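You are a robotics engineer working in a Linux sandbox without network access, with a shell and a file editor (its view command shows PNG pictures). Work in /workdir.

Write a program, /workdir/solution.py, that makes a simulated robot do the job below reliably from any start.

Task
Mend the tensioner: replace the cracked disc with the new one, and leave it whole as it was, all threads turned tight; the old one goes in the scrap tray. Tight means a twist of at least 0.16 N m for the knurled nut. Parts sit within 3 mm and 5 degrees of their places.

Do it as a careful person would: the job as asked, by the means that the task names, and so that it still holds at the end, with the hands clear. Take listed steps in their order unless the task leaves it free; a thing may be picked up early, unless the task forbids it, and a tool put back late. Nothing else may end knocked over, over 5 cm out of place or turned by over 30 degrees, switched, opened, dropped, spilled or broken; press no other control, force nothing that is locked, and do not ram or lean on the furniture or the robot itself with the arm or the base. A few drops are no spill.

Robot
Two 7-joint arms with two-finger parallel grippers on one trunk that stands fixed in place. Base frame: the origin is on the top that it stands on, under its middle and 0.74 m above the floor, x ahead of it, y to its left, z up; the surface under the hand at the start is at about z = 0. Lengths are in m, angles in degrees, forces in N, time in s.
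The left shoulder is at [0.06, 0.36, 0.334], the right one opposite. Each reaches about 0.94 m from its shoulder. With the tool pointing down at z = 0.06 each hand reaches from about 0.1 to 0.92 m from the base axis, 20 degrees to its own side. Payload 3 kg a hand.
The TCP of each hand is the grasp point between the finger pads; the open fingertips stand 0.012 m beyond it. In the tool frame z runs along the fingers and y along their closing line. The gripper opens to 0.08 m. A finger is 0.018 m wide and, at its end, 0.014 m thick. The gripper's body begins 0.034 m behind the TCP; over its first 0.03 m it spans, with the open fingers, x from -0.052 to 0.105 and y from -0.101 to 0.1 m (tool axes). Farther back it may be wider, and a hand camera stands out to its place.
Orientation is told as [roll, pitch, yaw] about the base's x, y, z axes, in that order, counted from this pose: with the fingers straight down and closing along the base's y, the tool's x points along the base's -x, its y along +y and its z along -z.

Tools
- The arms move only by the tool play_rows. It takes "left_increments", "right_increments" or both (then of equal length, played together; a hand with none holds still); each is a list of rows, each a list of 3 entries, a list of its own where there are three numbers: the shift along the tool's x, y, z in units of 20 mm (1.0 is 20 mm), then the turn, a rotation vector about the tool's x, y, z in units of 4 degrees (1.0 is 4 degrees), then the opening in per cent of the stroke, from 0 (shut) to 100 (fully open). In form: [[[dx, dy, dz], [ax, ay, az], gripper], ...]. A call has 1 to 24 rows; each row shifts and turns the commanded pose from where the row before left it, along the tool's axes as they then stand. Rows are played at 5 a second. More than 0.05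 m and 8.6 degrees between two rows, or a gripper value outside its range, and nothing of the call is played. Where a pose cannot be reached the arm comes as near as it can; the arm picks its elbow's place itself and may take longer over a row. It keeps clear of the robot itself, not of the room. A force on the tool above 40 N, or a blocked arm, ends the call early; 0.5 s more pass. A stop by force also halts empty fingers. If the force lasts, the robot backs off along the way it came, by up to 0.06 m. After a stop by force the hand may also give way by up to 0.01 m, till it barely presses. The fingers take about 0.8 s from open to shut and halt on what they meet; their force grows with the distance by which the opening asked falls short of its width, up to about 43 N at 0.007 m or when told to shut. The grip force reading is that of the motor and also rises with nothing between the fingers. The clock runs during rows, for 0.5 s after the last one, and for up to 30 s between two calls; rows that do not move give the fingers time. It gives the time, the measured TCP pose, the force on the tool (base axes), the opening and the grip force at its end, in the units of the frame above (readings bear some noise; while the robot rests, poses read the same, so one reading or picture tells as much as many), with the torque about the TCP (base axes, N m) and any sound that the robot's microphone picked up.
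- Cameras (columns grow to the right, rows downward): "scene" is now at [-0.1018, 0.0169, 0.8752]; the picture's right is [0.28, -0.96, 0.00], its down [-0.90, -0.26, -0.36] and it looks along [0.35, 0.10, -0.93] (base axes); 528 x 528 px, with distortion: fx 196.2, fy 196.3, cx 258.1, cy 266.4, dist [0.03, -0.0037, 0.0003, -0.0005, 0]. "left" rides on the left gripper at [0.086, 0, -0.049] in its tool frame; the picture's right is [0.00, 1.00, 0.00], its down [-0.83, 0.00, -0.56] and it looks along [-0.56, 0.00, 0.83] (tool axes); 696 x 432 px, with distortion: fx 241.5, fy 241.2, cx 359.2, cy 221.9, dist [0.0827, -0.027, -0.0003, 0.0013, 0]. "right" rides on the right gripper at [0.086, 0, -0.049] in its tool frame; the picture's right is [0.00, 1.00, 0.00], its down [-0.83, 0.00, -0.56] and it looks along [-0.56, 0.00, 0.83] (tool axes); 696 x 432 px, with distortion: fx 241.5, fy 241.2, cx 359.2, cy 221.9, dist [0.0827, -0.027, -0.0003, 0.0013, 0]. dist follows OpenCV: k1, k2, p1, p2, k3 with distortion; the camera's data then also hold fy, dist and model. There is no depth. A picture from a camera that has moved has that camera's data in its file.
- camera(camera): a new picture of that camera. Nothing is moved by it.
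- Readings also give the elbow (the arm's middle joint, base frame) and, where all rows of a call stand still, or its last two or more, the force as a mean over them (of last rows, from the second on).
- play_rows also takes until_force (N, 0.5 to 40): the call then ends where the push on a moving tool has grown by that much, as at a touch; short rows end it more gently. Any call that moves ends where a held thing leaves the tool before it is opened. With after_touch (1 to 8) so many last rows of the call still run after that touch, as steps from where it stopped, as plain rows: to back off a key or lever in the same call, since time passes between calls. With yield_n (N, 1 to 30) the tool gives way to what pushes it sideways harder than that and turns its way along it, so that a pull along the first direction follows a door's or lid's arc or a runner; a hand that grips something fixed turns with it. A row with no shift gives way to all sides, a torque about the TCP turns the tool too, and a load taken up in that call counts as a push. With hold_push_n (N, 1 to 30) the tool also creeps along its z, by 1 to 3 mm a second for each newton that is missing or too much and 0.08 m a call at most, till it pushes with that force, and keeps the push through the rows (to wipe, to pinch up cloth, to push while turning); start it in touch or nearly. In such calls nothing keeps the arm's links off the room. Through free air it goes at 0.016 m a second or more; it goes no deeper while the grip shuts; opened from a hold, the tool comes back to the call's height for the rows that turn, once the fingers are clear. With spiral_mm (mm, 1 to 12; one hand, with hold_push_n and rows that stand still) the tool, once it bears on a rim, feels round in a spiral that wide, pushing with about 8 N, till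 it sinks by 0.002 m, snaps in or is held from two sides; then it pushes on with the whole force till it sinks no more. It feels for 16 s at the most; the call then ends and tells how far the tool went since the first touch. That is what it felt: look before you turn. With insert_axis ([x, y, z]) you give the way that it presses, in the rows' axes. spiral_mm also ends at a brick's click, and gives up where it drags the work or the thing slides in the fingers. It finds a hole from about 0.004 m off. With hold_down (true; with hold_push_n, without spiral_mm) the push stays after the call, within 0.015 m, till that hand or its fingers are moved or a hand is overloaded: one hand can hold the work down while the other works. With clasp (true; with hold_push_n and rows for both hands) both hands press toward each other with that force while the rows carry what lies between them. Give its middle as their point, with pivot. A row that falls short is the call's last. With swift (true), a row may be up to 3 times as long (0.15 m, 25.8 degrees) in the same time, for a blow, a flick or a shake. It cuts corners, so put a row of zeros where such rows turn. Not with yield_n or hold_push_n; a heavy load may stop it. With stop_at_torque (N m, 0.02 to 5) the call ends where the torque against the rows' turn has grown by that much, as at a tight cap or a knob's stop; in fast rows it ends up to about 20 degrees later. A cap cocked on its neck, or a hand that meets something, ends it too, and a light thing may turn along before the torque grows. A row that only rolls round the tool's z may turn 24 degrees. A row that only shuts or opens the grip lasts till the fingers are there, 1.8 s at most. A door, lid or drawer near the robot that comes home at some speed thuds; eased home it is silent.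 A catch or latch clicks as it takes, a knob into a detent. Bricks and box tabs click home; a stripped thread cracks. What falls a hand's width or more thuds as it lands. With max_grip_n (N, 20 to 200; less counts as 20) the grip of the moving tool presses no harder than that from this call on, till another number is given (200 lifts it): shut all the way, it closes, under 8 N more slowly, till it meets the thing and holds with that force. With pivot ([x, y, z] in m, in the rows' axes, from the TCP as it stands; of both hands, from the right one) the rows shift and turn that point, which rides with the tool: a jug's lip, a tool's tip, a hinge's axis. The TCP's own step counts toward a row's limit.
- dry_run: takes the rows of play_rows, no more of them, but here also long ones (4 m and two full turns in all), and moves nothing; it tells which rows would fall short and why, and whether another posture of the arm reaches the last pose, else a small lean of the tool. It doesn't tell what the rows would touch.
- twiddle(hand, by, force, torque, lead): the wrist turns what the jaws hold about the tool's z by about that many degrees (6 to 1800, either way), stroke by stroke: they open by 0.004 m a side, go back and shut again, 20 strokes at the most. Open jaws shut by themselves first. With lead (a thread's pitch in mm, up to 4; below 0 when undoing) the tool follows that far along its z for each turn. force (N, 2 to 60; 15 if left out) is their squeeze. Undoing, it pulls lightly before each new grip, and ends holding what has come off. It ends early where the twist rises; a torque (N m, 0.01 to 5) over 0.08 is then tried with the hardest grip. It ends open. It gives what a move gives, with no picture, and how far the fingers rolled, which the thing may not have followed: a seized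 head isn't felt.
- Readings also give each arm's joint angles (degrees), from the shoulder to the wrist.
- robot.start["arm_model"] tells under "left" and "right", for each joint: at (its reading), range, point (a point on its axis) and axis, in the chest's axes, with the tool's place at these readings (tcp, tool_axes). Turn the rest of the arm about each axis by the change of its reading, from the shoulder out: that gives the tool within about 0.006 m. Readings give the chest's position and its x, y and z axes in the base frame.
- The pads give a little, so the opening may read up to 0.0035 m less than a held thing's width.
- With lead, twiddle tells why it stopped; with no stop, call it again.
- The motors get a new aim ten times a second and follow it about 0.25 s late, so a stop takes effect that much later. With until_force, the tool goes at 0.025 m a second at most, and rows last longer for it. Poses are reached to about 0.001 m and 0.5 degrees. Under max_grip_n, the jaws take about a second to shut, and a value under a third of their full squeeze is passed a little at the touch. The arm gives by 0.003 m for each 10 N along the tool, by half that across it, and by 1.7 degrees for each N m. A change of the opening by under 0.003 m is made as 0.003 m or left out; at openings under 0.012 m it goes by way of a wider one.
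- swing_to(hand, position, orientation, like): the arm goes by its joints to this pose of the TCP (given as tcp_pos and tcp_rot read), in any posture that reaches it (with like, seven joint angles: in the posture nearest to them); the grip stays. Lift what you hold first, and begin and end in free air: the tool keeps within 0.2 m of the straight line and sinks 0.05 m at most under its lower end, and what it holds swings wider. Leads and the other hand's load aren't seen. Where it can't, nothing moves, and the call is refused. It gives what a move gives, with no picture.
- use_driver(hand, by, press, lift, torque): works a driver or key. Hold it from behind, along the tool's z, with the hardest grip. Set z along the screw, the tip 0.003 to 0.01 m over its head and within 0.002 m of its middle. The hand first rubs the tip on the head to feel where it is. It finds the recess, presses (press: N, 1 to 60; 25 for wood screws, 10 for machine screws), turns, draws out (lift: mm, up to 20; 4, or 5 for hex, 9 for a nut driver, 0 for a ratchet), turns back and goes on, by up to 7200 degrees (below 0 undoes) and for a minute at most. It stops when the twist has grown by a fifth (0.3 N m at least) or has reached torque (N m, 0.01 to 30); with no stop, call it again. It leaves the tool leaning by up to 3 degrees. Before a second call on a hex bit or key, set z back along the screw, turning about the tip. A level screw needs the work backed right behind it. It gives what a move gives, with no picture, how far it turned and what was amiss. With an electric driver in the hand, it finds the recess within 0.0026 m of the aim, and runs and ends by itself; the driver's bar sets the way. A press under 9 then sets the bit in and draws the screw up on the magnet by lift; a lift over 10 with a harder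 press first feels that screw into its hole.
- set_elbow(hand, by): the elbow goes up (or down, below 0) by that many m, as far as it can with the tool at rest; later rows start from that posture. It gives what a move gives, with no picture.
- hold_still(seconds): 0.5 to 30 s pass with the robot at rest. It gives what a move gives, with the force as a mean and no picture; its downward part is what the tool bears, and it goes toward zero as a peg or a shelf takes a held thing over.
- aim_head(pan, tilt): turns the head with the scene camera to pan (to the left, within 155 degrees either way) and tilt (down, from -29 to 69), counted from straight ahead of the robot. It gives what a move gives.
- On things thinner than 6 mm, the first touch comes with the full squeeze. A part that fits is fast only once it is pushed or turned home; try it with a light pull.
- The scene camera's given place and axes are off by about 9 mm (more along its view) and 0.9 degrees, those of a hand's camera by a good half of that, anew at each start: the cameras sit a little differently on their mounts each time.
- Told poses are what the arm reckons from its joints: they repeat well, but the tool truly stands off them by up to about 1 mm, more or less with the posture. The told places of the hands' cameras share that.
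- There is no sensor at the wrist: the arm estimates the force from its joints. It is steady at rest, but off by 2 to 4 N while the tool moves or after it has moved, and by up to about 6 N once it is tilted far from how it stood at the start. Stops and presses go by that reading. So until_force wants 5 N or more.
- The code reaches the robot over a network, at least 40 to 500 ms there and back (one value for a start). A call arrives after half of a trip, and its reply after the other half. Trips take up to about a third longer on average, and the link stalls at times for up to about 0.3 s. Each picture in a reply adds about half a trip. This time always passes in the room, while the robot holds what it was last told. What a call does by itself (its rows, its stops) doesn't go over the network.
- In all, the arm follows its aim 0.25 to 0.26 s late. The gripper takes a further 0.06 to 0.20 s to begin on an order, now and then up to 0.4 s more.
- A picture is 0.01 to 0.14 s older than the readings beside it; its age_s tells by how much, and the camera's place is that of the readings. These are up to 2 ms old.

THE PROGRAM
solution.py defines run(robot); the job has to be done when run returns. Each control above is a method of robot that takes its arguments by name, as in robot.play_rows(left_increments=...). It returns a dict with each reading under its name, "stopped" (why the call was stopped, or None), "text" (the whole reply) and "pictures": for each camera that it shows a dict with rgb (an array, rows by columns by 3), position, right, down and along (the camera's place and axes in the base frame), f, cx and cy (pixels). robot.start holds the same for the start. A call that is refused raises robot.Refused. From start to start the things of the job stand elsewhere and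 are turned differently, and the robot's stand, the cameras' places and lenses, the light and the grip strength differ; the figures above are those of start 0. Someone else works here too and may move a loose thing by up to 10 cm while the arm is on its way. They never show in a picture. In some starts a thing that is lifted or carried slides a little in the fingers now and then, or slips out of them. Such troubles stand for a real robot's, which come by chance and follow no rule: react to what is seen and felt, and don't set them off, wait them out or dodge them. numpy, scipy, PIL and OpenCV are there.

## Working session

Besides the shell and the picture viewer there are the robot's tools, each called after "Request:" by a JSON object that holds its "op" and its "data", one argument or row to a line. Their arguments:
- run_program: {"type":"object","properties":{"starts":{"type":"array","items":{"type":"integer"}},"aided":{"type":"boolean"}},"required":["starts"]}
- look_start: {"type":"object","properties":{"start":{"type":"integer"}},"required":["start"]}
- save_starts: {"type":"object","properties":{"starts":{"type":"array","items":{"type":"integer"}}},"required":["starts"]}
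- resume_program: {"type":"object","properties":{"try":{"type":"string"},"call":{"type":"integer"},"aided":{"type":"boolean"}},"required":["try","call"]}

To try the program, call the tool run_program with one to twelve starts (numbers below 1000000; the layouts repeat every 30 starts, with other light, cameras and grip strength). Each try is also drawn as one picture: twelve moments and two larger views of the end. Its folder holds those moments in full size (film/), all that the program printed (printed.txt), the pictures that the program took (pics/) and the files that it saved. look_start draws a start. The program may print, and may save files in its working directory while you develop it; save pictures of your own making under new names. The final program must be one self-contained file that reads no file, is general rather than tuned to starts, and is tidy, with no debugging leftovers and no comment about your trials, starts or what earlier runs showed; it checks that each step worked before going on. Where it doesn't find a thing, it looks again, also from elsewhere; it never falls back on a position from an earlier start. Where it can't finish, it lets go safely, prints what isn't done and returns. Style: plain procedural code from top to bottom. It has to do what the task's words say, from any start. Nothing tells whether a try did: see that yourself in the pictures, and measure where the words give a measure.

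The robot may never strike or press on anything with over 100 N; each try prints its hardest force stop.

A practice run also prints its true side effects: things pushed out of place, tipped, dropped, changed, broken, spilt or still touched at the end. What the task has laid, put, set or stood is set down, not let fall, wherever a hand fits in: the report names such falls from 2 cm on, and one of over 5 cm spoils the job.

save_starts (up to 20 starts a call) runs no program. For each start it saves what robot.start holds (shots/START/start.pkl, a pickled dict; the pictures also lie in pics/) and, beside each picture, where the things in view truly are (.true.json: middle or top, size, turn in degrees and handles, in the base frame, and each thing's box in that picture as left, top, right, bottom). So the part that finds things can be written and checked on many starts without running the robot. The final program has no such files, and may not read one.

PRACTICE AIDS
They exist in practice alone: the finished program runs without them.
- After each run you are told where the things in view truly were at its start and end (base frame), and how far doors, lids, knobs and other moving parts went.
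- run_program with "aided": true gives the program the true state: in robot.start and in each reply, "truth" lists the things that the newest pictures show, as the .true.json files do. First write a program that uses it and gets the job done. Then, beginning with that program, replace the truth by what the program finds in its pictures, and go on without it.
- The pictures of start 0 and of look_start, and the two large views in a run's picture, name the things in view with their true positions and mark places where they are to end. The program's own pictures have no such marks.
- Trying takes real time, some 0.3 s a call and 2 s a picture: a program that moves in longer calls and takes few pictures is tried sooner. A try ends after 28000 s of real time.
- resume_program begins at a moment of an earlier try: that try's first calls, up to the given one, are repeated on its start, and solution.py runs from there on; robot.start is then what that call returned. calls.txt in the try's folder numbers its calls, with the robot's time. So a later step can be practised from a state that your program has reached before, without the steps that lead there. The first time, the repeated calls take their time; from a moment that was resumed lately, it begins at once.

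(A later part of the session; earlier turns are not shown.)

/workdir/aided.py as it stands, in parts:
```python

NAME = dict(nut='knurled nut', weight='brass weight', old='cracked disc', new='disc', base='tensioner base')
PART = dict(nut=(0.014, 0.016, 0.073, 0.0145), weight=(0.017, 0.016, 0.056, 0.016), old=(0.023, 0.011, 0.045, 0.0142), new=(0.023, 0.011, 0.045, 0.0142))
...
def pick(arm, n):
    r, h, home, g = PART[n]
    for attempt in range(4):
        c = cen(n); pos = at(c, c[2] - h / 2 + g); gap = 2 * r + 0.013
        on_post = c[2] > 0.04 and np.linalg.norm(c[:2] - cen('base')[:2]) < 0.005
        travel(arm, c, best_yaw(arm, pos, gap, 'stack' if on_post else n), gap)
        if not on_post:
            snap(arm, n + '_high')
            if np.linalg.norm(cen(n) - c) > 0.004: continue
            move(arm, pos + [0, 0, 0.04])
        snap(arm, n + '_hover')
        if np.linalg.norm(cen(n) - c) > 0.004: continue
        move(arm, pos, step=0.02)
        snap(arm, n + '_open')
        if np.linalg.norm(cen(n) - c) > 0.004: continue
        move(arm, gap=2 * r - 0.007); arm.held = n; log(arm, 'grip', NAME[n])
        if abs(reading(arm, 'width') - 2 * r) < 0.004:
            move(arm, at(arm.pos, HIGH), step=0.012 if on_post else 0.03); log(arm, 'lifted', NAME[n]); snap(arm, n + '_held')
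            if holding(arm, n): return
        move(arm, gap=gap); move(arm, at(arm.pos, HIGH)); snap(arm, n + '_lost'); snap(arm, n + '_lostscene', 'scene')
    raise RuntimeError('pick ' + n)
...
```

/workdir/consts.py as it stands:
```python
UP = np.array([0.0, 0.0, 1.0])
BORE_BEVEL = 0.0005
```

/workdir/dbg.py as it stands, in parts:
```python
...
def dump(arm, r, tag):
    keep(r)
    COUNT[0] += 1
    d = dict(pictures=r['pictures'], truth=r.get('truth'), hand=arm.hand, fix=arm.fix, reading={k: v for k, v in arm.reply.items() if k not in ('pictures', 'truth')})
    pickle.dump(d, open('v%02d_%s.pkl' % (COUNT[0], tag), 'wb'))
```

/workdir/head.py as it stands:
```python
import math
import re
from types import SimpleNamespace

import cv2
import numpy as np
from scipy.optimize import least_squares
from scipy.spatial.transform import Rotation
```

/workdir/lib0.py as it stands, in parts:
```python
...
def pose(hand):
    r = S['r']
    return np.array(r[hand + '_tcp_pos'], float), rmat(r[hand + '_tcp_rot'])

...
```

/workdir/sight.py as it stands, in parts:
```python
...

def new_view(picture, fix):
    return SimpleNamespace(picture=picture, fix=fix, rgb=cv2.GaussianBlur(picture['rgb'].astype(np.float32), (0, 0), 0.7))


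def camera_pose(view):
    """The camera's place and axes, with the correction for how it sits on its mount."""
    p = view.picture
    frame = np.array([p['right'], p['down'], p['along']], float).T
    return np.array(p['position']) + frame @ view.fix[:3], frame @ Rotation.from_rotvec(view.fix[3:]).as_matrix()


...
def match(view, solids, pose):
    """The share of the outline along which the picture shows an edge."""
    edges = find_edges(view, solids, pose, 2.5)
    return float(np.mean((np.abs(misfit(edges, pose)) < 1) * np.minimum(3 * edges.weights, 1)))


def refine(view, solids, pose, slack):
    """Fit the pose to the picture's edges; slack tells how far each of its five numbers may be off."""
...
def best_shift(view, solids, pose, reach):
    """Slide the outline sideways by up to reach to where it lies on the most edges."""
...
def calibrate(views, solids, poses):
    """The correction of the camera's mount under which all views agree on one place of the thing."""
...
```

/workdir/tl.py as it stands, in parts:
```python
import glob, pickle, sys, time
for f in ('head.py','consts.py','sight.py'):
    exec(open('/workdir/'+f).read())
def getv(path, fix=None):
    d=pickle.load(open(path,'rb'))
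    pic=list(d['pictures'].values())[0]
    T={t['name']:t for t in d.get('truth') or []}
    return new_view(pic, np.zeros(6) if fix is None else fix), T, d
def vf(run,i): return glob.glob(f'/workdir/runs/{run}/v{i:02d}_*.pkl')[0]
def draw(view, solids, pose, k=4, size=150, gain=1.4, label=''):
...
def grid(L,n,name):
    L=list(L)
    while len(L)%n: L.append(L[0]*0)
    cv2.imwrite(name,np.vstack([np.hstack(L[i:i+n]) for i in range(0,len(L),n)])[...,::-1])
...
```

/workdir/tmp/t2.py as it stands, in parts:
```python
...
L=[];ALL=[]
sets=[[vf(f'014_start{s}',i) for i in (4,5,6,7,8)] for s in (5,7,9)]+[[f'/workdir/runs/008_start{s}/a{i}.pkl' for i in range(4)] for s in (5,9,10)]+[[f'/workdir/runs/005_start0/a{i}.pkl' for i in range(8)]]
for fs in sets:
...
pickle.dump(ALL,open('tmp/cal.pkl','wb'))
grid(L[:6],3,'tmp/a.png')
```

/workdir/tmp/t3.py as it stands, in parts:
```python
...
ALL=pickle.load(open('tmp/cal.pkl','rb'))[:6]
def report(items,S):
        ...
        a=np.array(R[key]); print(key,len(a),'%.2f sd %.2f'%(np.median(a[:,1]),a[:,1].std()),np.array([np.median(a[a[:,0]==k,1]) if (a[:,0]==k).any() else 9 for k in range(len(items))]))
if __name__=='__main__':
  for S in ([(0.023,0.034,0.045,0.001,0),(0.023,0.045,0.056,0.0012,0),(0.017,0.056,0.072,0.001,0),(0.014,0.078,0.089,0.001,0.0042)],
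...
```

```bash
cd /workdir && cat > tmp/t4.py <<'E'
exec(open('/workdir/tmp/t3.py').read().split("if __name__")[0])
NAME = dict(nut='knurled nut', weight='brass weight', old='cracked disc', new='disc')
SOL=dict(nut=[(0.008,0,0.005,0.0005,0),(0.0139,0.005,0.016,0.0008,0.0043)],weight=[(0.017,0,0.016,0.001,0.0052)],old=[(0.023,0,0.011,0.0012,0.0052)],new=[(0.023,0,0.011,0.0012,0.0052)])
H=dict(nut=0.016,weight=0.016,old=0.011,new=0.011)
S=[(0.023,0.034,0.045,0.0015,0),(0.023,0.045,0.056,0.0012,0),(0.017,0.056,0.072,0.001,0),(0.0139,0.078,0.089,0.0008,0.0043)]
FIX={}
for s,(V,p) in zip((5,7,9),ALL): FIX[s]=calibrate(V,S,[p]*len(V))[0]
pickle.dump(FIX,open('tmp/fix.pkl','wb'))
items=defaultdict(list);L=[]
for s in (5,7,9):
    for f in sorted(glob.glob(f'runs/014_start{s}/v*.pkl')):
        tag=f.split('/')[-1][4:-4].split('_')
        if tag[0] not in NAME or tag[1] in ('lostscene','lost','fitted'): continue
        v,T,d=getv(f,FIX[s]); n=tag[0]
        if NAME[n] not in T: continue
        c=np.array(T[NAME[n]]['centre'])-[0,0,H[n]/2]
        tcp=np.array(d['reading'][d['hand']+'_tcp_pos']); R=Rotation.from_euler('z',d['reading'][d['hand']+'_tcp_rot'][2],degrees=True).as_matrix()
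        held=np.linalg.norm(c-tcp)<0.025
        if 0.03<c[2]<0.085: continue
        p=best_shift(v,SOL[n],np.r_[c,0,0],0.005)
        p=refine(v,SOL[n],p,[0.01,0.01,0.005,0.05*held,0.05*held])
        print(s,f.split('/')[-1][:-4].ljust(16),'err',(p[:3]-c)*1000,np.degrees(p[3:]),'%.2f'%match(v,SOL[n],p), *(('inhand',(p[:3]-tcp)@R*1000,'true',(c-tcp)@R*1000,T[NAME[n]]['tilt']) if held else ()))
        items[n].append(([v],p))
        if s!=7 and tag[1] in ('hover','held'): L.append(draw(v,SOL[n],p,3,130,label=f[-22:-4]))
for n in items:
    print(n); report([( [v],p) for (v,),p in items[n]][:40],SOL[n]) if 0 else None
    R=defaultdict(list)
    import io,contextlib
    b=io.StringIO()
    with contextlib.redirect_stdout(b): report(items[n],SOL[n])
    print('\n'.join(l.replace('np.float64','')[:45] for l in b.getvalue().split('\n') if l.startswith('(')))
grid(L[:16],4,'tmp/a.png')
E
python3 tmp/t4.py
```

```text
5 v10_nut_held     err [-0.42  1.09  0.28] [ 0.42 -0.9 ] 0.80 inhand [ -1.92   0.61 -12.92] true [ -1.5   -0.49 -13.2 ] 0
5 v13_nut_high     err [ 1.11  0.69 -2.85] [0. 0.] 0.88
5 v14_nut_hover    err [-0.95  0.36  0.13] [0. 0.] 0.84
5 v15_nut_open     err [-1.71  0.83  1.24] [ 0.15 -0.44] 0.90 inhand [ -0.81   1.43 -12.26] true [  0.9   0.6 -13.5] 0
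5 v16_nut_held     err [-0.16  0.85 -0.  ] [ 0.02 -1.7 ] 0.85 inhand [  0.14   0.45 -12.6 ] true [  0.3  -0.4 -12.6] 1
5 v17_nut_over     err [-0.13  0.74  0.19] [ 0.24 -1.7 ] 0.84 inhand [  0.47   0.34 -13.21] true [  0.6  -0.4 -13.4] 1
5 v18_nut_down     err [-0.89  1.3   0.26] [0. 0.] 0.79
5 v21_weight_held  err [ 0.99  1.25 -0.2 ] [-0.15 -2.29] 0.83 inhand [  0.99   0.45 -16.  ] true [  0.   -0.8 -15.8] 0
5 v22_weight_over  err [0.74 1.13 0.29] [ 0.2  -2.89] 0.76 inhand [  1.04   0.73 -15.51] true [  0.3  -0.4 -15.8] 0
5 v23_weight_down  err [-1.14  0.14  0.1 ] [0. 0.] 0.83
5 v26_old_held     err [-1.24  0.38 -0.73] [-1.18  0.99] 0.88 inhand [  0.77  -0.58 -12.03] true [  0.27   0.61 -11.3 ] 0
7 v10_nut_held     err [ 2.15 -0.71  0.05] [ 0.08 -0.23] 0.80 inhand [  1.54  -1.43 -13.85] true [ -0.61  -0.69 -13.9 ] 0
7 v13_nut_high     err [ 2.7  -0.95 -3.64] [0. 0.] 0.95
7 v14_nut_hover    err [ 1.91 -1.01 -0.5 ] [0. 0.] 0.82
7 v15_nut_open     err [ 0.81 -0.88  0.12] [-0.34  0.59] 0.83 inhand [  0.51  -0.28 -14.28] true [ -0.3   0.6 -14.4] 0
7 v16_nut_held     err [ 1.94 -0.98 -0.49] [ 0.21 -0.16] 0.79 inhand [  1.54  -1.38 -14.49] true [ -0.4  -0.4 -14. ] 0
7 v17_nut_over     err [ 1.73 -1.3   0.08] [ 0.42 -0.41] 0.77 inhand [  1.73  -1.2  -14.42] true [ -0.    0.1 -14.5] 0
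7 v18_nut_down     err [ 2.01 -0.72 -0.7 ] [0. 0.] 0.80
7 v21_weight_held  err [ 2.87 -1.44 -0.77] [ 0.35 -1.51] 0.93 inhand [  2.87  -1.44 -17.37] true [  0.    0.  -16.6] 0
7 v24_weight_high  err [ 1.26 -1.99 -0.95] [0. 0.] 0.93
7 v25_weight_hover err [ 1.79 -1.82 -0.87] [0. 0.] 0.96
7 v26_weight_open  err [ 2.55 -1.56 -0.61] [ 0.27 -1.33] 0.96 inhand [  2.04  -0.67 -16.41] true [ -0.5   0.9 -15.8] 0
7 v27_weight_held  err [ 3.3  -1.14 -0.48] [ 0.93 -1.68] 0.84 inhand [  2.5   -1.25 -16.98] true [ -0.8  -0.1 -16.5] 1
7 v28_weight_over  err [ 3.1  -0.61 -0.98] [ 0.66 -1.7 ] 0.85 inhand [  2.4   -1.22 -17.18] true [ -0.7  -0.6 -16.2] 1
7 v29_weight_down  err [ 2.05 -1.73 -0.64] [0. 0.] 0.89
7 v32_old_held     err [ 2.05 -1.22 -0.75] [ 0.22 -0.85] 0.88 inhand [  1.85  -1.42 -15.25] true [ -0.2  -0.2 -14.5] 0
9 v10_nut_held     err [ 1.99 -0.44 -0.25] [-0.49  0.19] 0.72 inhand [  2.28  -0.35 -13.05] true [  0.3   0.1 -12.8] 0
9 v13_nut_high     err [ 5.75 -0.06 -8.01] [0. 0.] 0.81
9 v14_nut_hover    err [ 2.31 -0.05 -1.37] [0. 0.] 0.67
9 v15_nut_open     err [-0.18 -0.16  0.88] [-0.14  1.23] 0.84 inhand [ -0.68  -0.56 -13.02] true [ -0.5  -0.4 -13.9] 0
9 v16_nut_held     err [ 1.82 -0.17  0.12] [-0.32 -0.54] 0.72 inhand [  1.72  -0.27 -14.18] true [ -0.1  -0.1 -14.3] 0
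9 v17_nut_over     err [ 2.41 -0.04 -0.09] [-0.31 -0.56] 0.74 inhand [  2.21  -0.24 -14.19] true [ -0.2  -0.2 -14.1] 0
9 v18_nut_down     err [ 2.3  -0.21 -1.55] [0. 0.] 0.67
9 v26_weight_held  err [ 2.75  0.06 -1.06] [ 0.27 -1.62] 0.87 inhand [  2.55  -0.04 -17.26] true [ -0.2  -0.1 -16.2] 0
9 v29_weight_high  err [ 2.3  -0.13 -2.7 ] [0. 0.] 0.91
9 v30_weight_hover err [ 1.78 -0.35 -0.89] [0. 0.] 0.94
9 v31_weight_open  err [ 2.23 -0.66 -0.66] [-0.42 -0.79] 0.96 inhand [  2.21   0.33 -16.36] true [ -0.11   0.59 -15.7 ] 0
9 v32_weight_held  err [ 2.42 -1.03 -0.98] [-0.2  -0.82] 0.84 inhand [  2.83   0.17 -16.18] true [  0.27   0.76 -15.2 ] 0
9 v33_weight_over  err [ 2.68 -0.37 -0.86] [ 0.03 -0.76] 0.87 inhand [  2.78  -0.16 -15.76] true [  0.1   0.2 -14.9] 0
9 v34_weight_down  err [ 1.27 -0.16 -0.9 ] [0. 0.] 0.97
9 v42_old_held     err [ 2.37 -0.41 -0.26] [-0.15 -1.11] 0.82 inhand [  1.56   0.02 -15.46] true [ -0.81  -0.4  -15.2 ] 0
9 v45_old_high     err [ 0.46 -0.65 -1.38] [0. 0.] 0.85
9 v46_old_hover    err [ 0.61 -0.21 -1.28] [0. 0.] 0.80
9 v47_old_open     err [ 0.74 -0.3  -0.84] [ 0.19 -0.46] 0.74 inhand [ -0.29  -0.41 -15.84] true [ -0.67   0.3  -15.  ] 0
9 v48_old_held     err [ 0.78 -0.5   0.02] [-0.2  -0.15] 0.82 inhand [  0.83  -0.84 -15.68] true [  0.56   0.05 -15.7 ] 0
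9 v49_old_over     err [ 2.04 -0.03 -1.17] [-0.32 -0.52] 0.88 inhand [  1.84   0.06 -16.17] true [ -0.2   0.1 -15. ] 0
9 v50_old_down     err [ 1.51 -0.29 -1.12] [0. 0.] 0.92
9 v51_new_high     err [ 1.09  0.53 -3.01] [0. 0.] 0.88
9 v52_new_hover    err [ 0.82 -0.11 -0.95] [0. 0.] 0.93
9 v53_new_open     err [ 0.74 -0.42 -0.43] [0.08 0.13] 0.81 inhand [ -1.03  -2.23 -14.53] true [ -0.38  -1.67 -14.1 ] 0
9 v54_new_held     err [1.26 0.   0.16] [ 0.61 -0.1 ] 0.85 inhand [ -1.12  -1.05 -14.84] true [ -0.69   0.14 -15.  ] 0
9 v55_new_post     err [ 1.72 -0.76  0.63] [ 0.37 -0.48] 0.73 inhand [ -0.18  -1.04 -14.27] true [ -0.35   0.84 -14.9 ] 0
9 v57_weight_high  err [ 1.58  0.19 -1.58] [0. 0.] 0.91
9 v58_weight_hover err [ 3.35 -1.34 -0.76] [0. 0.] 0.57
9 v59_weight_high  err [ 1.69 -0.03 -1.41] [0. 0.] 0.89
9 v60_weight_hover err [ 1.62  0.16 -0.06] [0. 0.] 0.94
9 v61_weight_open  err [ 1.88  0.46 -0.09] [ 0.73 -1.24] 0.86 inhand [  1.43   0.11 -16.59] true [ -0.51  -0.01 -16.5 ] 0
9 v62_weight_held  err [ 1.66 -0.27 -0.55] [ 0.05 -1.12] 0.81 inhand [  2.37  -0.69 -16.55] true [  0.79  -0.14 -16.  ] 0
9 v67_weight_held  err [ 2.85 -0.21 -0.75] [-0.   -1.12] 0.86 inhand [  3.05   0.18 -16.55] true [  0.2   0.4 -15.8] 0
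9 v68_weight_post  err [ 2.63 -0.12 -0.72] [-0.08 -1.11] 0.90 inhand [  2.93  -0.13 -16.32] true [  0.3  -0.  -15.6] 0
9 v70_nut_high     err [ 6.81 -0.04 -8.96] [0. 0.] 0.83
9 v71_nut_hover    err [ 2.19 -0.05 -0.89] [0. 0.] 0.72
9 v72_nut_open     err [0.27 0.   1.03] [-0.9  1.1] 0.79 inhand [ -0.13   0.3  -13.77] true [ -0.4   0.3 -14.8] 0
9 v73_nut_held     err [ 1.78 -0.23  0.46] [-0.27 -0.  ] 0.72 inhand [  0.58  -0.13 -14.24] true [ -1.2   0.1 -14.7] 0
9 v78_nut_held     err [ 2.   -0.29  0.5 ] [0.12 0.67] 0.74 inhand [  1.5   -0.29 -13.6 ] true [ -0.5   0.  -14.1] 0
9 v79_nut_post     err [ 1.13 -0.87  0.61] [-0.34  1.02] 0.66 inhand [  0.93  -0.17 -12.99] true [ -0.2   0.7 -13.6] 0
nut
((4.3), (16.0)) 540 -0.05 sd 0.11 [-0.03 -0.0
((7.5), (0.0)) 1 0.84 sd 0.00 [9.   9.   9.  
((7.5), (5.0)) 45 -0.33 sd 0.47 [-0.31  9.   
((13.1), (5.0)) 97 0.07 sd 0.34 [ 0.18  9.   
((13.1), (16.0)) 187 0.05 sd 0.14 [ 0.05  9. 
((13.9), -1) 133 0.05 sd 0.38 [-0.07 -0.07 -0
((13.9), (5.8)) 226 0.02 sd 0.38 [-0.08 -0.  
((13.9), (15.2)) 150 -0.12 sd 0.38 [-0.32  0.
weight
((5.2), (16.0)) 490 0.00 sd 0.25 [-0.02 -0.02
((16.0), (0.0)) 61 -0.22 sd 0.19 [-0.17 -0.22
((16.0), (16.0)) 256 0.09 sd 0.17 [0.08 0.07 
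((17.0), -1) 194 0.06 sd 0.46 [-0.22  0.16 -0
((17.0), (1.0)) 316 -0.02 sd 0.26 [ 0.05  0.0
((17.0), (15.0)) 288 -0.00 sd 0.29 [-0.17  0.
old
((5.2), (11.0)) 180 0.11 sd 0.27 [ 0.02  0.04
((21.8), (0.0)) 20 -0.25 sd 0.11 [-0.31  9.  
((21.8), (11.0)) 128 0.04 sd 0.12 [ 0.05  0.0
((23.0), -1) 51 0.09 sd 0.38 [ 0.28  0.07  0.
((23.0), (1.2)) 135 0.01 sd 0.38 [-0.02 -0.08
((23.0), (9.8)) 109 -0.10 sd 0.39 [-0.08 -0.1
new
((5.2), (11.0)) 100 0.15 sd 0.30 [0.01 0.11 0
((21.8), (0.0)) 11 -0.22 sd 0.29 [ 9.    9.  
((21.8), (11.0)) 63 0.06 sd 0.15 [ 9.    0.12
((23.0), -1) 29 0.05 sd 0.29 [-0.19  0.08  0.
((23.0), (1.2)) 74 -0.04 sd 0.35 [ 0.08 -0.06
((23.0), (9.8)) 69 0.04 sd 0.39 [ 0.08  0.02 
```

View /workdir/tmp/a.png

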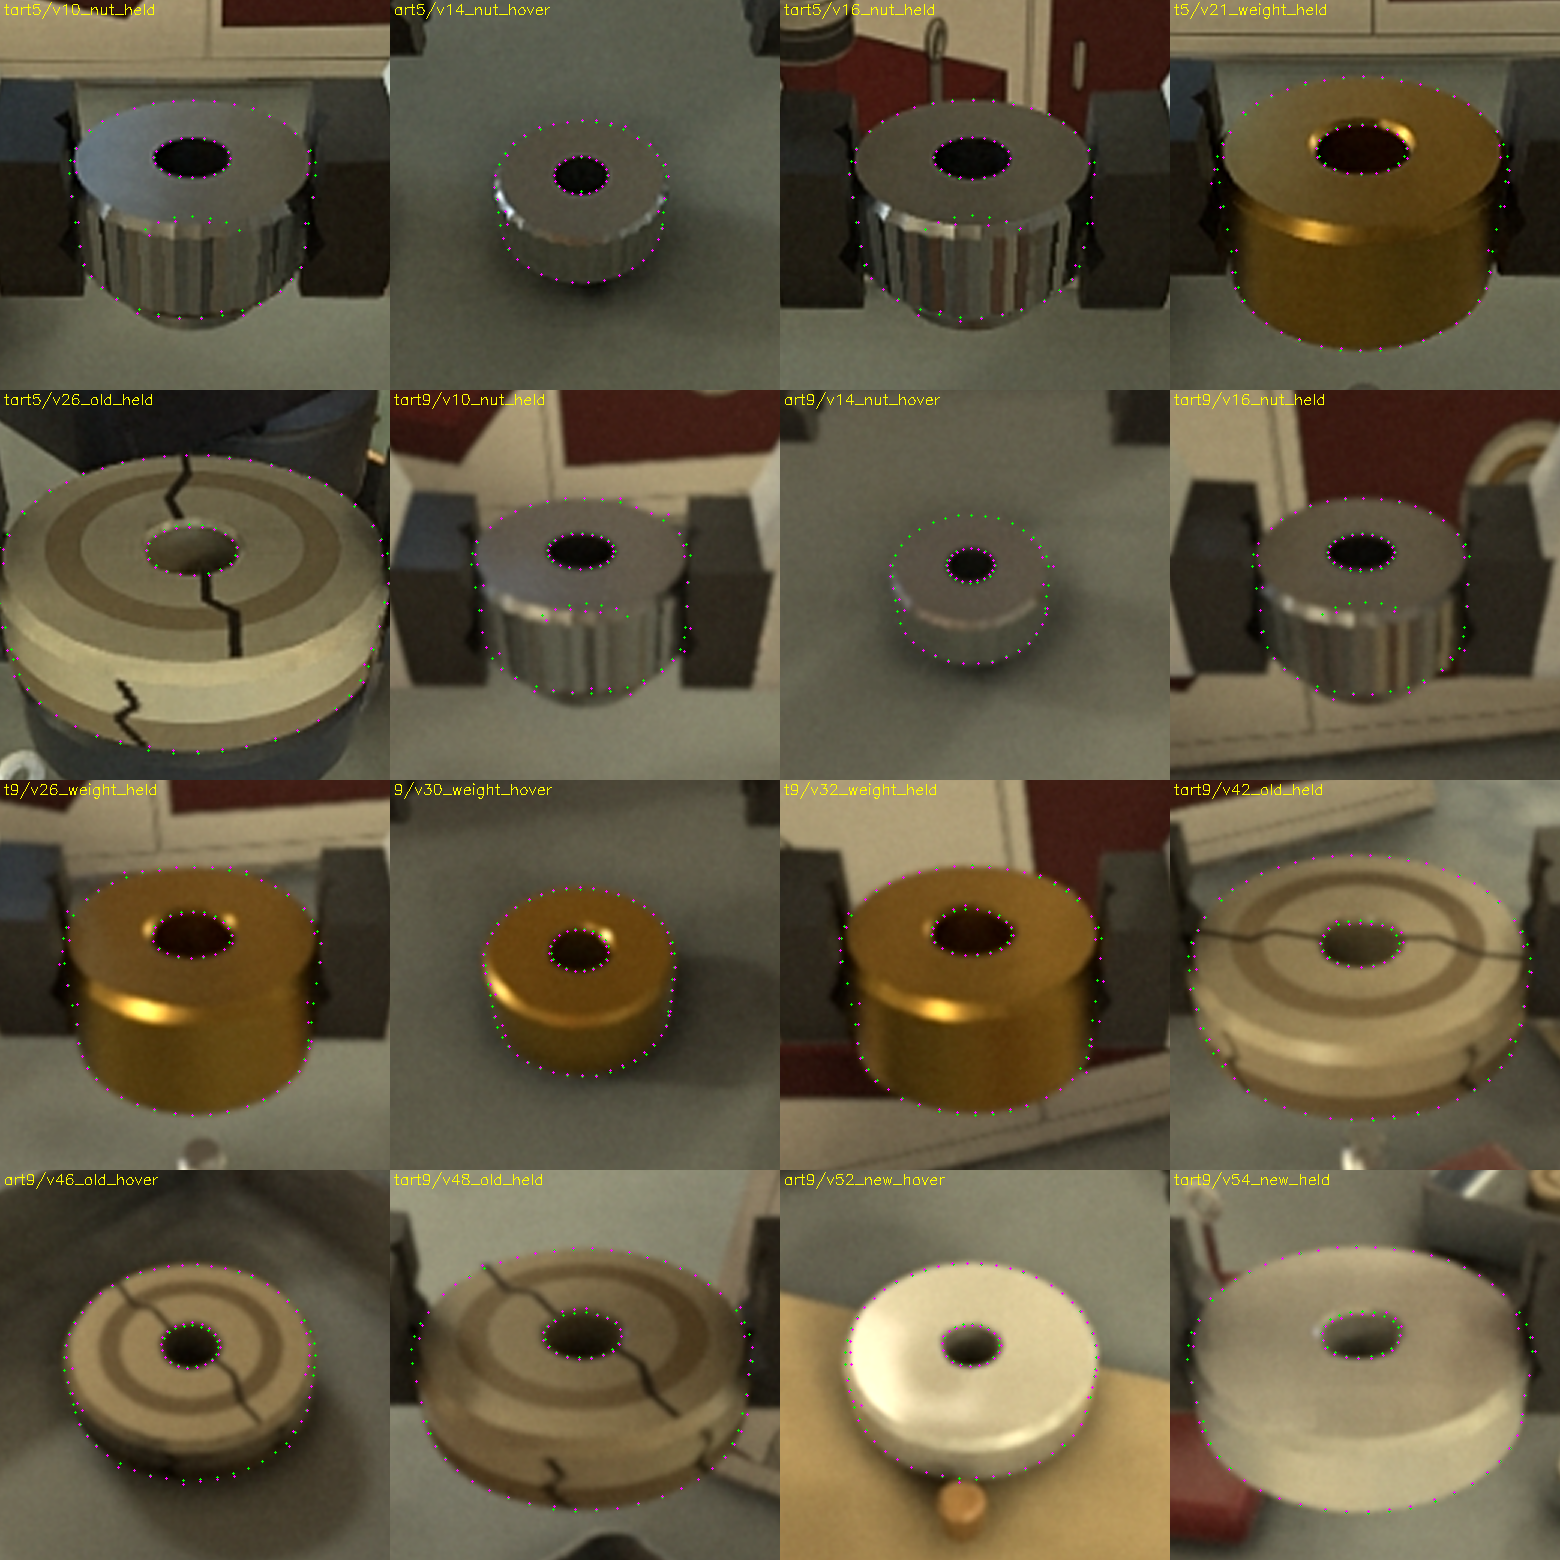

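```bash
cd /workdir && cat > tmp/t5.py <<'E'
exec(open('/workdir/tl.py').read())
def axes(angles):
    return Rotation.from_euler('xyz', angles, degrees=True).as_matrix() @ np.diag([-1.0, 1.0, -1.0])
for s,ids in ((7,(2,3,4,5,6,7,8,10,16,21)),(9,(2,4,5,6,7,8,10,42,48,49,54,55,68)),(5,(4,5,6,7,10,26))):
    for i in ids:
        v,T,d=getv(vf(f'014_start{s}',i)); h=d['hand']
        tcp=np.array(d['reading'][h+'_tcp_pos']); rot=d['reading'][h+'_tcp_rot']; R=axes(rot)
        p,F=camera_pose(v)
        print(s,i,h,rot,(p-tcp)@R*1000,(R.T@F)[:,2]*100,(R.T@F)[:,0]*100,v.picture.get('age_s'))
print(v.picture.keys(), v.picture['position'], v.picture['right'])
E
python3 tmp/t5.py
```

```text
7 2 left [0.0, 20.0, 0.0] [ 85.37  -1.4  -49.48] [-56.18   0.    82.73] [ -0.04 100.    -0.04] 0.039
7 3 left [-0.1, 0.2, -0.2] [ 84.87  -1.08 -49.2 ] [-56.23  -0.05  82.69] [ -0.05 100.     0.02] 0.036
7 4 left [0.0, 0.0, -0.3] [ 85.09  -1.45 -49.1 ] [-56.17  -0.04  82.73] [  0.06 100.     0.09] 0.034
7 5 left [0.1, 0.1, 60.3] [ 86.54  -1.33 -49.25] [-56.16   0.05  82.74] [ -0.17 100.    -0.18] 0.048
7 6 left [0.1, -0.1, -60.4] [ 84.25   0.03 -49.15] [-56.18   0.02  82.73] [ -0.14 100.    -0.14] 0.033
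7 7 left [0.1, -0.2, 179.5] [ 87.04   1.33 -49.3 ] [-56.27   0.07  82.68] [  0.16 100.     0.01] 0.028
7 8 left [0.2, 0.0, -180.0] [ 87.6    1.47 -49.2 ] [-56.37  -0.1   82.6 ] [ -0.01 100.     0.12] 0.037
7 10 left [0.1, 0.2, 0.5] [ 85.29  -1.17 -49.1 ] [-56.23  -0.2   82.69] [ -0.33 100.     0.02] 0.04
7 16 left [0.0, 0.2, -0.1] [ 85.07  -1.35 -49.1 ] [-56.15  -0.01  82.75] [ -0.12 100.    -0.07] 0.049
7 21 left [0.0, 0.1, -0.1] [ 84.88  -1.55 -49.15] [-56.2    0.02  82.7 ] [ -0.12 100.    -0.1 ] 0.03
9 2 right [-0.4, 19.7, -0.4] [ 84.76  -0.69 -49.52] [-56.16   0.2   82.74] [  0.17 100.    -0.14] 0.04
9 4 right [-0.1, 0.0, 0.0] [ 84.5   -0.69 -48.9 ] [-56.27   0.16  82.67] [  0.13 100.    -0.1 ] 0.052
9 5 right [0.2, 0.3, 179.9] [ 87.56   0.32 -48.64] [-56.45   0.03  82.54] [  0.19 100.     0.09] 0.05
9 6 right [0.1, -0.1, 60.0] [ 85.85  -1.26 -48.85] [-56.33   0.02  82.63] [ 0.12 99.99  0.05] 0.025
9 7 right [0.4, 0.0, -60.5] [ 85.1    0.81 -48.8 ] [-56.24   0.15  82.68] [  0.27 100.    -0.  ] 0.037
9 8 right [0.3, 0.1, -59.9] [ 84.8    0.47 -48.85] [-56.32   0.03  82.63] [  0.02 100.    -0.02] 0.037
9 10 right [0.0, -0.2, 0.4] [ 84.93  -0.41 -48.9 ] [-56.25  -0.05  82.68] [  0.06 100.     0.11] 0.026
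9 42 right [-0.1, -0.2, -19.8] [ 84.82  -0.18 -48.9 ] [-56.21   0.08  82.71] [  0.04 100.    -0.06] 0.042
9 48 right [0.1, 0.0, 40.0] [ 85.37  -0.99 -48.9 ] [-56.22  -0.06  82.7 ] [  0.08 100.01   0.12] 0.022
9 49 right [0.0, 0.0, 0.1] [ 85.    -0.05 -48.8 ] [-56.25  -0.06  82.68] [  0.04 100.     0.09] 0.051
9 54 right [0.0, 0.0, 109.7] [ 87.04  -1.02 -48.6 ] [-56.22  -0.03  82.7 ] [  0.03 100.     0.06] 0.026
9 55 right [0.1, 0.0, 60.9] [ 85.62  -1.33 -48.7 ] [-56.3    0.07  82.65] [  0.17 100.     0.02] 0.024
9 68 right [-0.2, 0.0, 0.2] [ 84.7   -0.48 -48.9 ] [-56.26   0.04  82.68] [  0.12 100.     0.03] 0.046
5 4 left [0.0, 0.1, 0.1] [ 87.39   0.05 -49.05] [-56.4   -0.03  82.58] [ -0.21 100.    -0.12] 0.115
5 5 left [0.0, 0.0, 60.4] [ 86.37   1.42 -48.7 ] [-56.38  -0.36  82.59] [ -0.56 100.     0.05] 0.111
5 6 left [-0.1, 0.3, -60.2] [ 87.08  -1.18 -49.34] [-56.25   0.21  82.68] [  0.09 100.    -0.2 ] 0.114
5 7 left [0.1, -0.3, 179.6] [ 84.54  -0.51 -49.04] [-56.06  -0.02  82.81] [  0.19 100.     0.15] 0.104
5 10 left [0.3, 0.0, 0.5] [ 87.4    0.62 -49.8 ] [-56.38  -0.18  82.59] [ -0.52 100.    -0.14] 0.083
5 26 left [0.2, 0.1, -129.8] [ 85.37  -0.73 -49.15] [-56.1   -0.12  82.78] [ -0.23 100.    -0.02] 0.106
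dict_keys(['position', 'right', 'down', 'along', 'f', 'cx', 'cy', 'fy', 'dist', 'model', 'age_s', 'rgb']) [0.17 0.17 0.17] [ 0.77 -0.64  0.  ]
```

```bash
cd /workdir && python3 - <<'E'
s=open('sight.py').read()
s=s.replace('''def new_view(picture, fix):
    return SimpleNamespace(picture=picture, fix=fix, rgb=cv2.GaussianBlur(picture['rgb'].astype(np.float32), (0, 0), 0.7))
''','''def new_view(picture, tcp, fix):
    return SimpleNamespace(picture=picture, tcp=tcp, fix=fix, rgb=cv2.GaussianBlur(picture['rgb'].astype(np.float32), (0, 0), 0.7))
''')
s=s.replace("return np.array(p['position']) + frame @ view.fix[:3],","return view.tcp + frame @ (CAMERA_MOUNT + view.fix[:3]),")
open('sight.py','w').write(s)
s=open('tl.py').read()
s=s.replace("return new_view(pic, np.zeros(6) if fix is None else fix), T, d","cam=list(d['pictures'])[0]; rd=d.get('reading',d)\n    return new_view(pic, np.array(rd.get(cam+'_tcp_pos',[0,0,0])), np.zeros(6) if fix is None else fix), T, d")
open('tl.py','w').write(s)
E
cat > consts.py <<'E'
UP = np.array([0.0, 0.0, 1.0])
BORE_BEVEL = 0.0
CAMERA_MOUNT = np.array([0.0, -0.0436, -0.0889])
E
python3 - <<'E'
import re
s=open('/workdir/tmp/t2.py').read()
s=s.replace("+[[f'/workdir/runs/008_start{s}/a{i}.pkl' for i in range(4)] for s in (5,9,10)]+[[f'/workdir/runs/005_start0/a{i}.pkl' for i in range(8)]]","")
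open('/workdir/tmp/t2.py','w').write(s)
s=open('/workdir/tmp/t4.py').read()
s=s.replace("(0.008,0,0.005,0.0005,0),","").replace("[0.01,0.01,0.005,0.05*held,0.05*held]","[0.01,0.01,0.005*held,0.05*held,0.05*held]").split("for n in items:")[0]
open('/workdir/tmp/t4.py','w').write(s)
E
python3 tmp/t2.py; python3 tmp/t4.py | cut -c1-150
```

```text
/workdir/runs/014_start5/v04_stack.pkl [0.9, 0.84, 0.88, 0.87, 0.89] 0.3154277801513672
fix [-1.26 -2.7   4.55] [-0.83  0.98 -1.15] [0.79 0.53] [0.89, 0.83, 0.88, 0.88, 0.86]
/workdir/runs/014_start7/v04_stack.pkl [0.86, 0.85, 0.83, 0.84, 0.91] 0.30779242515563965
fix [-2.75  2.73  9.09] [-0.52  0.16  0.  ] [0.1 0.2] [0.89, 0.84, 0.83, 0.84, 0.89]
/workdir/runs/014_start9/v04_stack.pkl [0.87, 0.84, 0.83, 0.84, 0.85] 0.30229711532592773
fix [-4.51 -4.57 -7.13] [ 1.04 -0.11 -0.59] [0.45 0.02] [0.88, 0.82, 0.79, 0.85, 0.85]
5 v10_nut_held     err [ 1.41  0.71 -0.85] [ 0.56 -0.93] 0.88 inhand [ -0.09   0.21 -14.05] true [ -1.5   -0.49 -13.2 ] 0
5 v13_nut_high     err [0.77 0.47 0.  ] [0. 0.] 0.84
5 v14_nut_hover    err [0.55 0.54 0.  ] [0. 0.] 0.83
5 v15_nut_open     err [-0.77  0.37  0.64] [ 0.14 -0.38] 0.95 inhand [  0.13   0.97 -12.86] true [  0.9   0.6 -13.5] 0
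5 v16_nut_held     err [ 1.24  0.58 -0.91] [ 0.12 -1.59] 0.87 inhand [  1.54   0.18 -13.51] true [  0.3  -0.4 -12.6] 1
5 v17_nut_over     err [ 0.94  0.55 -0.1 ] [ 0.04 -1.67] 0.85 inhand [  1.54   0.15 -13.5 ] true [  0.6  -0.4 -13.4] 1
5 v18_nut_down     err [-0.03  1.32  0.  ] [0. 0.] 0.79
5 v21_weight_held  err [ 1.92  1.   -0.37] [-0.12 -2.06] 0.85 inhand [  1.92   0.2  -16.17] true [  0.   -0.8 -15.8] 0
5 v22_weight_over  err [ 1.9   0.67 -0.39] [ 0.26 -2.83] 0.79 inhand [  2.2    0.27 -16.19] true [  0.3  -0.4 -15.8] 0
5 v23_weight_down  err [-1.02  0.2   0.  ] [0. 0.] 0.81
5 v26_old_held     err [-0.18  0.5  -0.57] [-0.94  0.81] 0.85 inhand [ -0.     0.15 -11.87] true [  0.27   0.61 -11.3 ] 0
7 v10_nut_held     err [0.9  0.74 0.71] [ 0.04 -0.57] 0.85 inhand [  0.3    0.04 -13.19] true [ -0.61  -0.69 -13.9 ] 0
7 v13_nut_high     err [0.53 0.49 0.  ] [0. 0.] 0.93
7 v14_nut_hover    err [0.55 0.63 0.  ] [0. 0.] 0.84
7 v15_nut_open     err [-0.34  0.43  0.72] [-0.48  0.06] 0.91 inhand [ -0.64   1.03 -13.68] true [ -0.3   0.6 -14.4] 0
7 v16_nut_held     err [0.64 0.5  0.19] [ 0.28 -0.63] 0.86 inhand [  0.24   0.1  -13.81] true [ -0.4  -0.4 -14. ] 0
7 v17_nut_over     err [ 0.25 -0.01  0.69] [ 0.23 -0.72] 0.85 inhand [  0.25   0.09 -13.81] true [ -0.    0.1 -14.5] 0
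7 v18_nut_down     err [0.88 0.37 0.  ] [0. 0.] 0.82
7 v21_weight_held  err [ 1.07  0.15 -0.06] [ 0.32 -1.8 ] 0.93 inhand [  1.07   0.16 -16.66] true [  0.    0.  -16.6] 0
7 v24_weight_high  err [ 0.15 -0.36  0.  ] [0. 0.] 0.93
7 v25_weight_hover err [ 0.19 -0.24  0.  ] [0. 0.] 0.94
7 v26_weight_open  err [ 0.8  -0.22 -0.2 ] [ 0.25 -1.62] 0.97 inhand [  0.31   0.68 -16.  ] true [ -0.5   0.9 -15.8] 0
7 v27_weight_held  err [1.64 0.4  0.19] [ 0.92 -1.94] 0.84 inhand [  0.84   0.3  -16.31] true [ -0.8  -0.1 -16.5] 1
7 v28_weight_over  err [ 1.65  0.87 -0.18] [ 0.76 -2.04] 0.85 inhand [  0.96   0.26 -16.38] true [ -0.7  -0.6 -16.2] 1
7 v29_weight_down  err [ 0.71 -0.18  0.  ] [0. 0.] 0.90
7 v32_old_held     err [ 0.55  0.29 -0.31] [ 0.09 -1.39] 0.89 inhand [  0.35   0.09 -14.81] true [ -0.2  -0.2 -14.5] 0
9 v10_nut_held     err [ 1.14  0.01 -0.42] [-0.2   0.25] 0.71 inhand [  1.44   0.1  -13.22] true [  0.3   0.1 -12.8] 0
9 v13_nut_high     err [-0.4   0.17  0.  ] [0. 0.] 0.74
9 v14_nut_hover    err [-0.18  0.25  0.  ] [0. 0.] 0.63
9 v15_nut_open     err [-0.59  0.46  0.18] [-0.15  0.99] 0.92 inhand [ -1.09   0.06 -13.72] true [ -0.5  -0.4 -13.9] 0
9 v16_nut_held     err [ 1.47  0.26 -0.4 ] [-0.05 -0.63] 0.81 inhand [  1.37   0.16 -14.7 ] true [ -0.1  -0.1 -14.3] 0
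9 v17_nut_over     err [ 1.58  0.38 -0.62] [-0.21 -0.58] 0.81 inhand [  1.38   0.18 -14.72] true [ -0.2  -0.2 -14.1] 0
9 v18_nut_down     err [ 0.36 -0.16  0.  ] [0. 0.] 0.65
9 v26_weight_held  err [ 2.01  0.4  -1.03] [ 0.32 -1.51] 0.87 inhand [  1.81   0.3  -17.23] true [ -0.2  -0.1 -16.2] 0
9 v29_weight_high  err [-0.85  0.45  0.  ] [0. 0.] 0.89
9 v30_weight_hover err [-0.65  0.25  0.  ] [0. 0.] 0.83
9 v31_weight_open  err [ 1.43 -0.11 -0.56] [-0.35 -0.57] 0.99 inhand [  1.32   0.73 -16.26] true [ -0.11   0.59 -15.7 ] 0
9 v32_weight_held  err [ 0.89 -0.74 -0.75] [-0.12 -0.48] 0.83 inhand [  1.28   0.19 -15.95] true [  0.27   0.76 -15.2 ] 0
9 v33_weight_over  err [ 1.65  0.08 -1.31] [ 0.06 -0.58] 0.86 inhand [  1.75   0.29 -16.21] true [  0.1   0.2 -14.9] 0
9 v34_weight_down  err [-0.34  0.14  0.  ] [0. 0.] 0.91
9 v42_old_held     err [ 1.65  0.02 -0.5 ] [-0.07 -1.02] 0.82 inhand [  0.73   0.18 -15.7 ] true [ -0.81  -0.4  -15.2 ] 0
9 v45_old_high     err [-1.34 -1.18  0.  ] [0. 0.] 0.80
9 v46_old_hover    err [-1.16 -0.84  0.  ] [0. 0.] 0.74
9 v47_old_open     err [-0.09  0.61 -1.02] [ 0.16 -0.34] 0.73 inhand [ -0.34   0.82 -16.02] true [ -0.67   0.3  -15.  ] 0
9 v48_old_held     err [-0.2   0.02 -0.14] [-0.25  0.09] 0.83 inhand [  0.42   0.19 -15.84] true [  0.56   0.05 -15.7 ] 0
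9 v49_old_over     err [ 1.33  0.07 -1.32] [-0.25 -0.37] 0.89 inhand [  1.13   0.17 -16.32] true [ -0.2   0.1 -15. ] 0
9 v50_old_down     err [-1.02 -0.09  0.  ] [0. 0.] 0.90
9 v51_new_high     err [ 0.37 -0.87  0.  ] [0. 0.] 0.80
9 v52_new_hover    err [ 0.2  -1.15  0.  ] [0. 0.] 0.85
9 v53_new_open     err [-0.51  0.18 -0.37] [-0.06  0.15] 0.86 inhand [ -0.04  -1.25 -14.47] true [ -0.38  -1.67 -14.1 ] 0
9 v54_new_held     err [-0.17  0.91  0.25] [ 0.45 -0.13] 0.85 inhand [  0.23  -0.01 -14.75] true [ -0.69   0.14 -15.  ] 0
9 v55_new_post     err [ 0.56 -0.34  0.59] [ 0.18 -0.27] 0.70 inhand [ -0.38   0.18 -14.31] true [ -0.35   0.84 -14.9 ] 0
9 v57_weight_high  err [-0.94  0.81  0.  ] [0. 0.] 0.89
9 v58_weight_hover err [0.79 0.14 0.  ] [0. 0.] 0.50
9 v59_weight_high  err [-0.55  0.39  0.  ] [0. 0.] 0.89
9 v60_weight_hover err [0.11 0.31 0.  ] [0. 0.] 0.91
9 v61_weight_open  err [ 1.71  0.92 -0.46] [ 0.71 -1.1 ] 0.89 inhand [  1.33   0.6  -16.96] true [ -0.51  -0.01 -16.5 ] 0
9 v62_weight_held  err [ 0.75  0.37 -0.73] [ 0.07 -0.98] 0.83 inhand [  1.59   0.09 -16.73] true [  0.79  -0.14 -16.  ] 0
9 v67_weight_held  err [ 1.84 -0.1  -0.86] [ 0.08 -0.93] 0.89 inhand [  2.04   0.29 -16.66] true [  0.2   0.4 -15.8] 0
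9 v68_weight_post  err [ 1.73  0.32 -1.05] [ 0.08 -0.98] 0.89 inhand [  2.03   0.32 -16.65] true [  0.3  -0.  -15.6] 0
9 v70_nut_high     err [-0.07 -0.03  0.  ] [0. 0.] 0.76
9 v71_nut_hover    err [0.25 0.39 0.  ] [0. 0.] 0.70
9 v72_nut_open     err [-0.22  0.56  0.54] [-0.05  0.41] 0.90 inhand [ -0.62   0.86 -14.26] true [ -0.4   0.3 -14.8] 0
9 v73_nut_held     err [ 1.5   0.12 -0.08] [-0.06 -0.28] 0.80 inhand [  0.3    0.22 -14.78] true [ -1.2   0.1 -14.7] 0
9 v78_nut_held     err [1.65 0.28 0.14] [0.04 0.51] 0.81 inhand [  1.15   0.28 -13.96] true [ -0.5   0.  -14.1] 0
9 v79_nut_post     err [ 1.47 -0.41 -0.44] [0.13 0.26] 0.73 inhand [  1.27   0.29 -14.04] true [ -0.2   0.7 -13.6] 0
```

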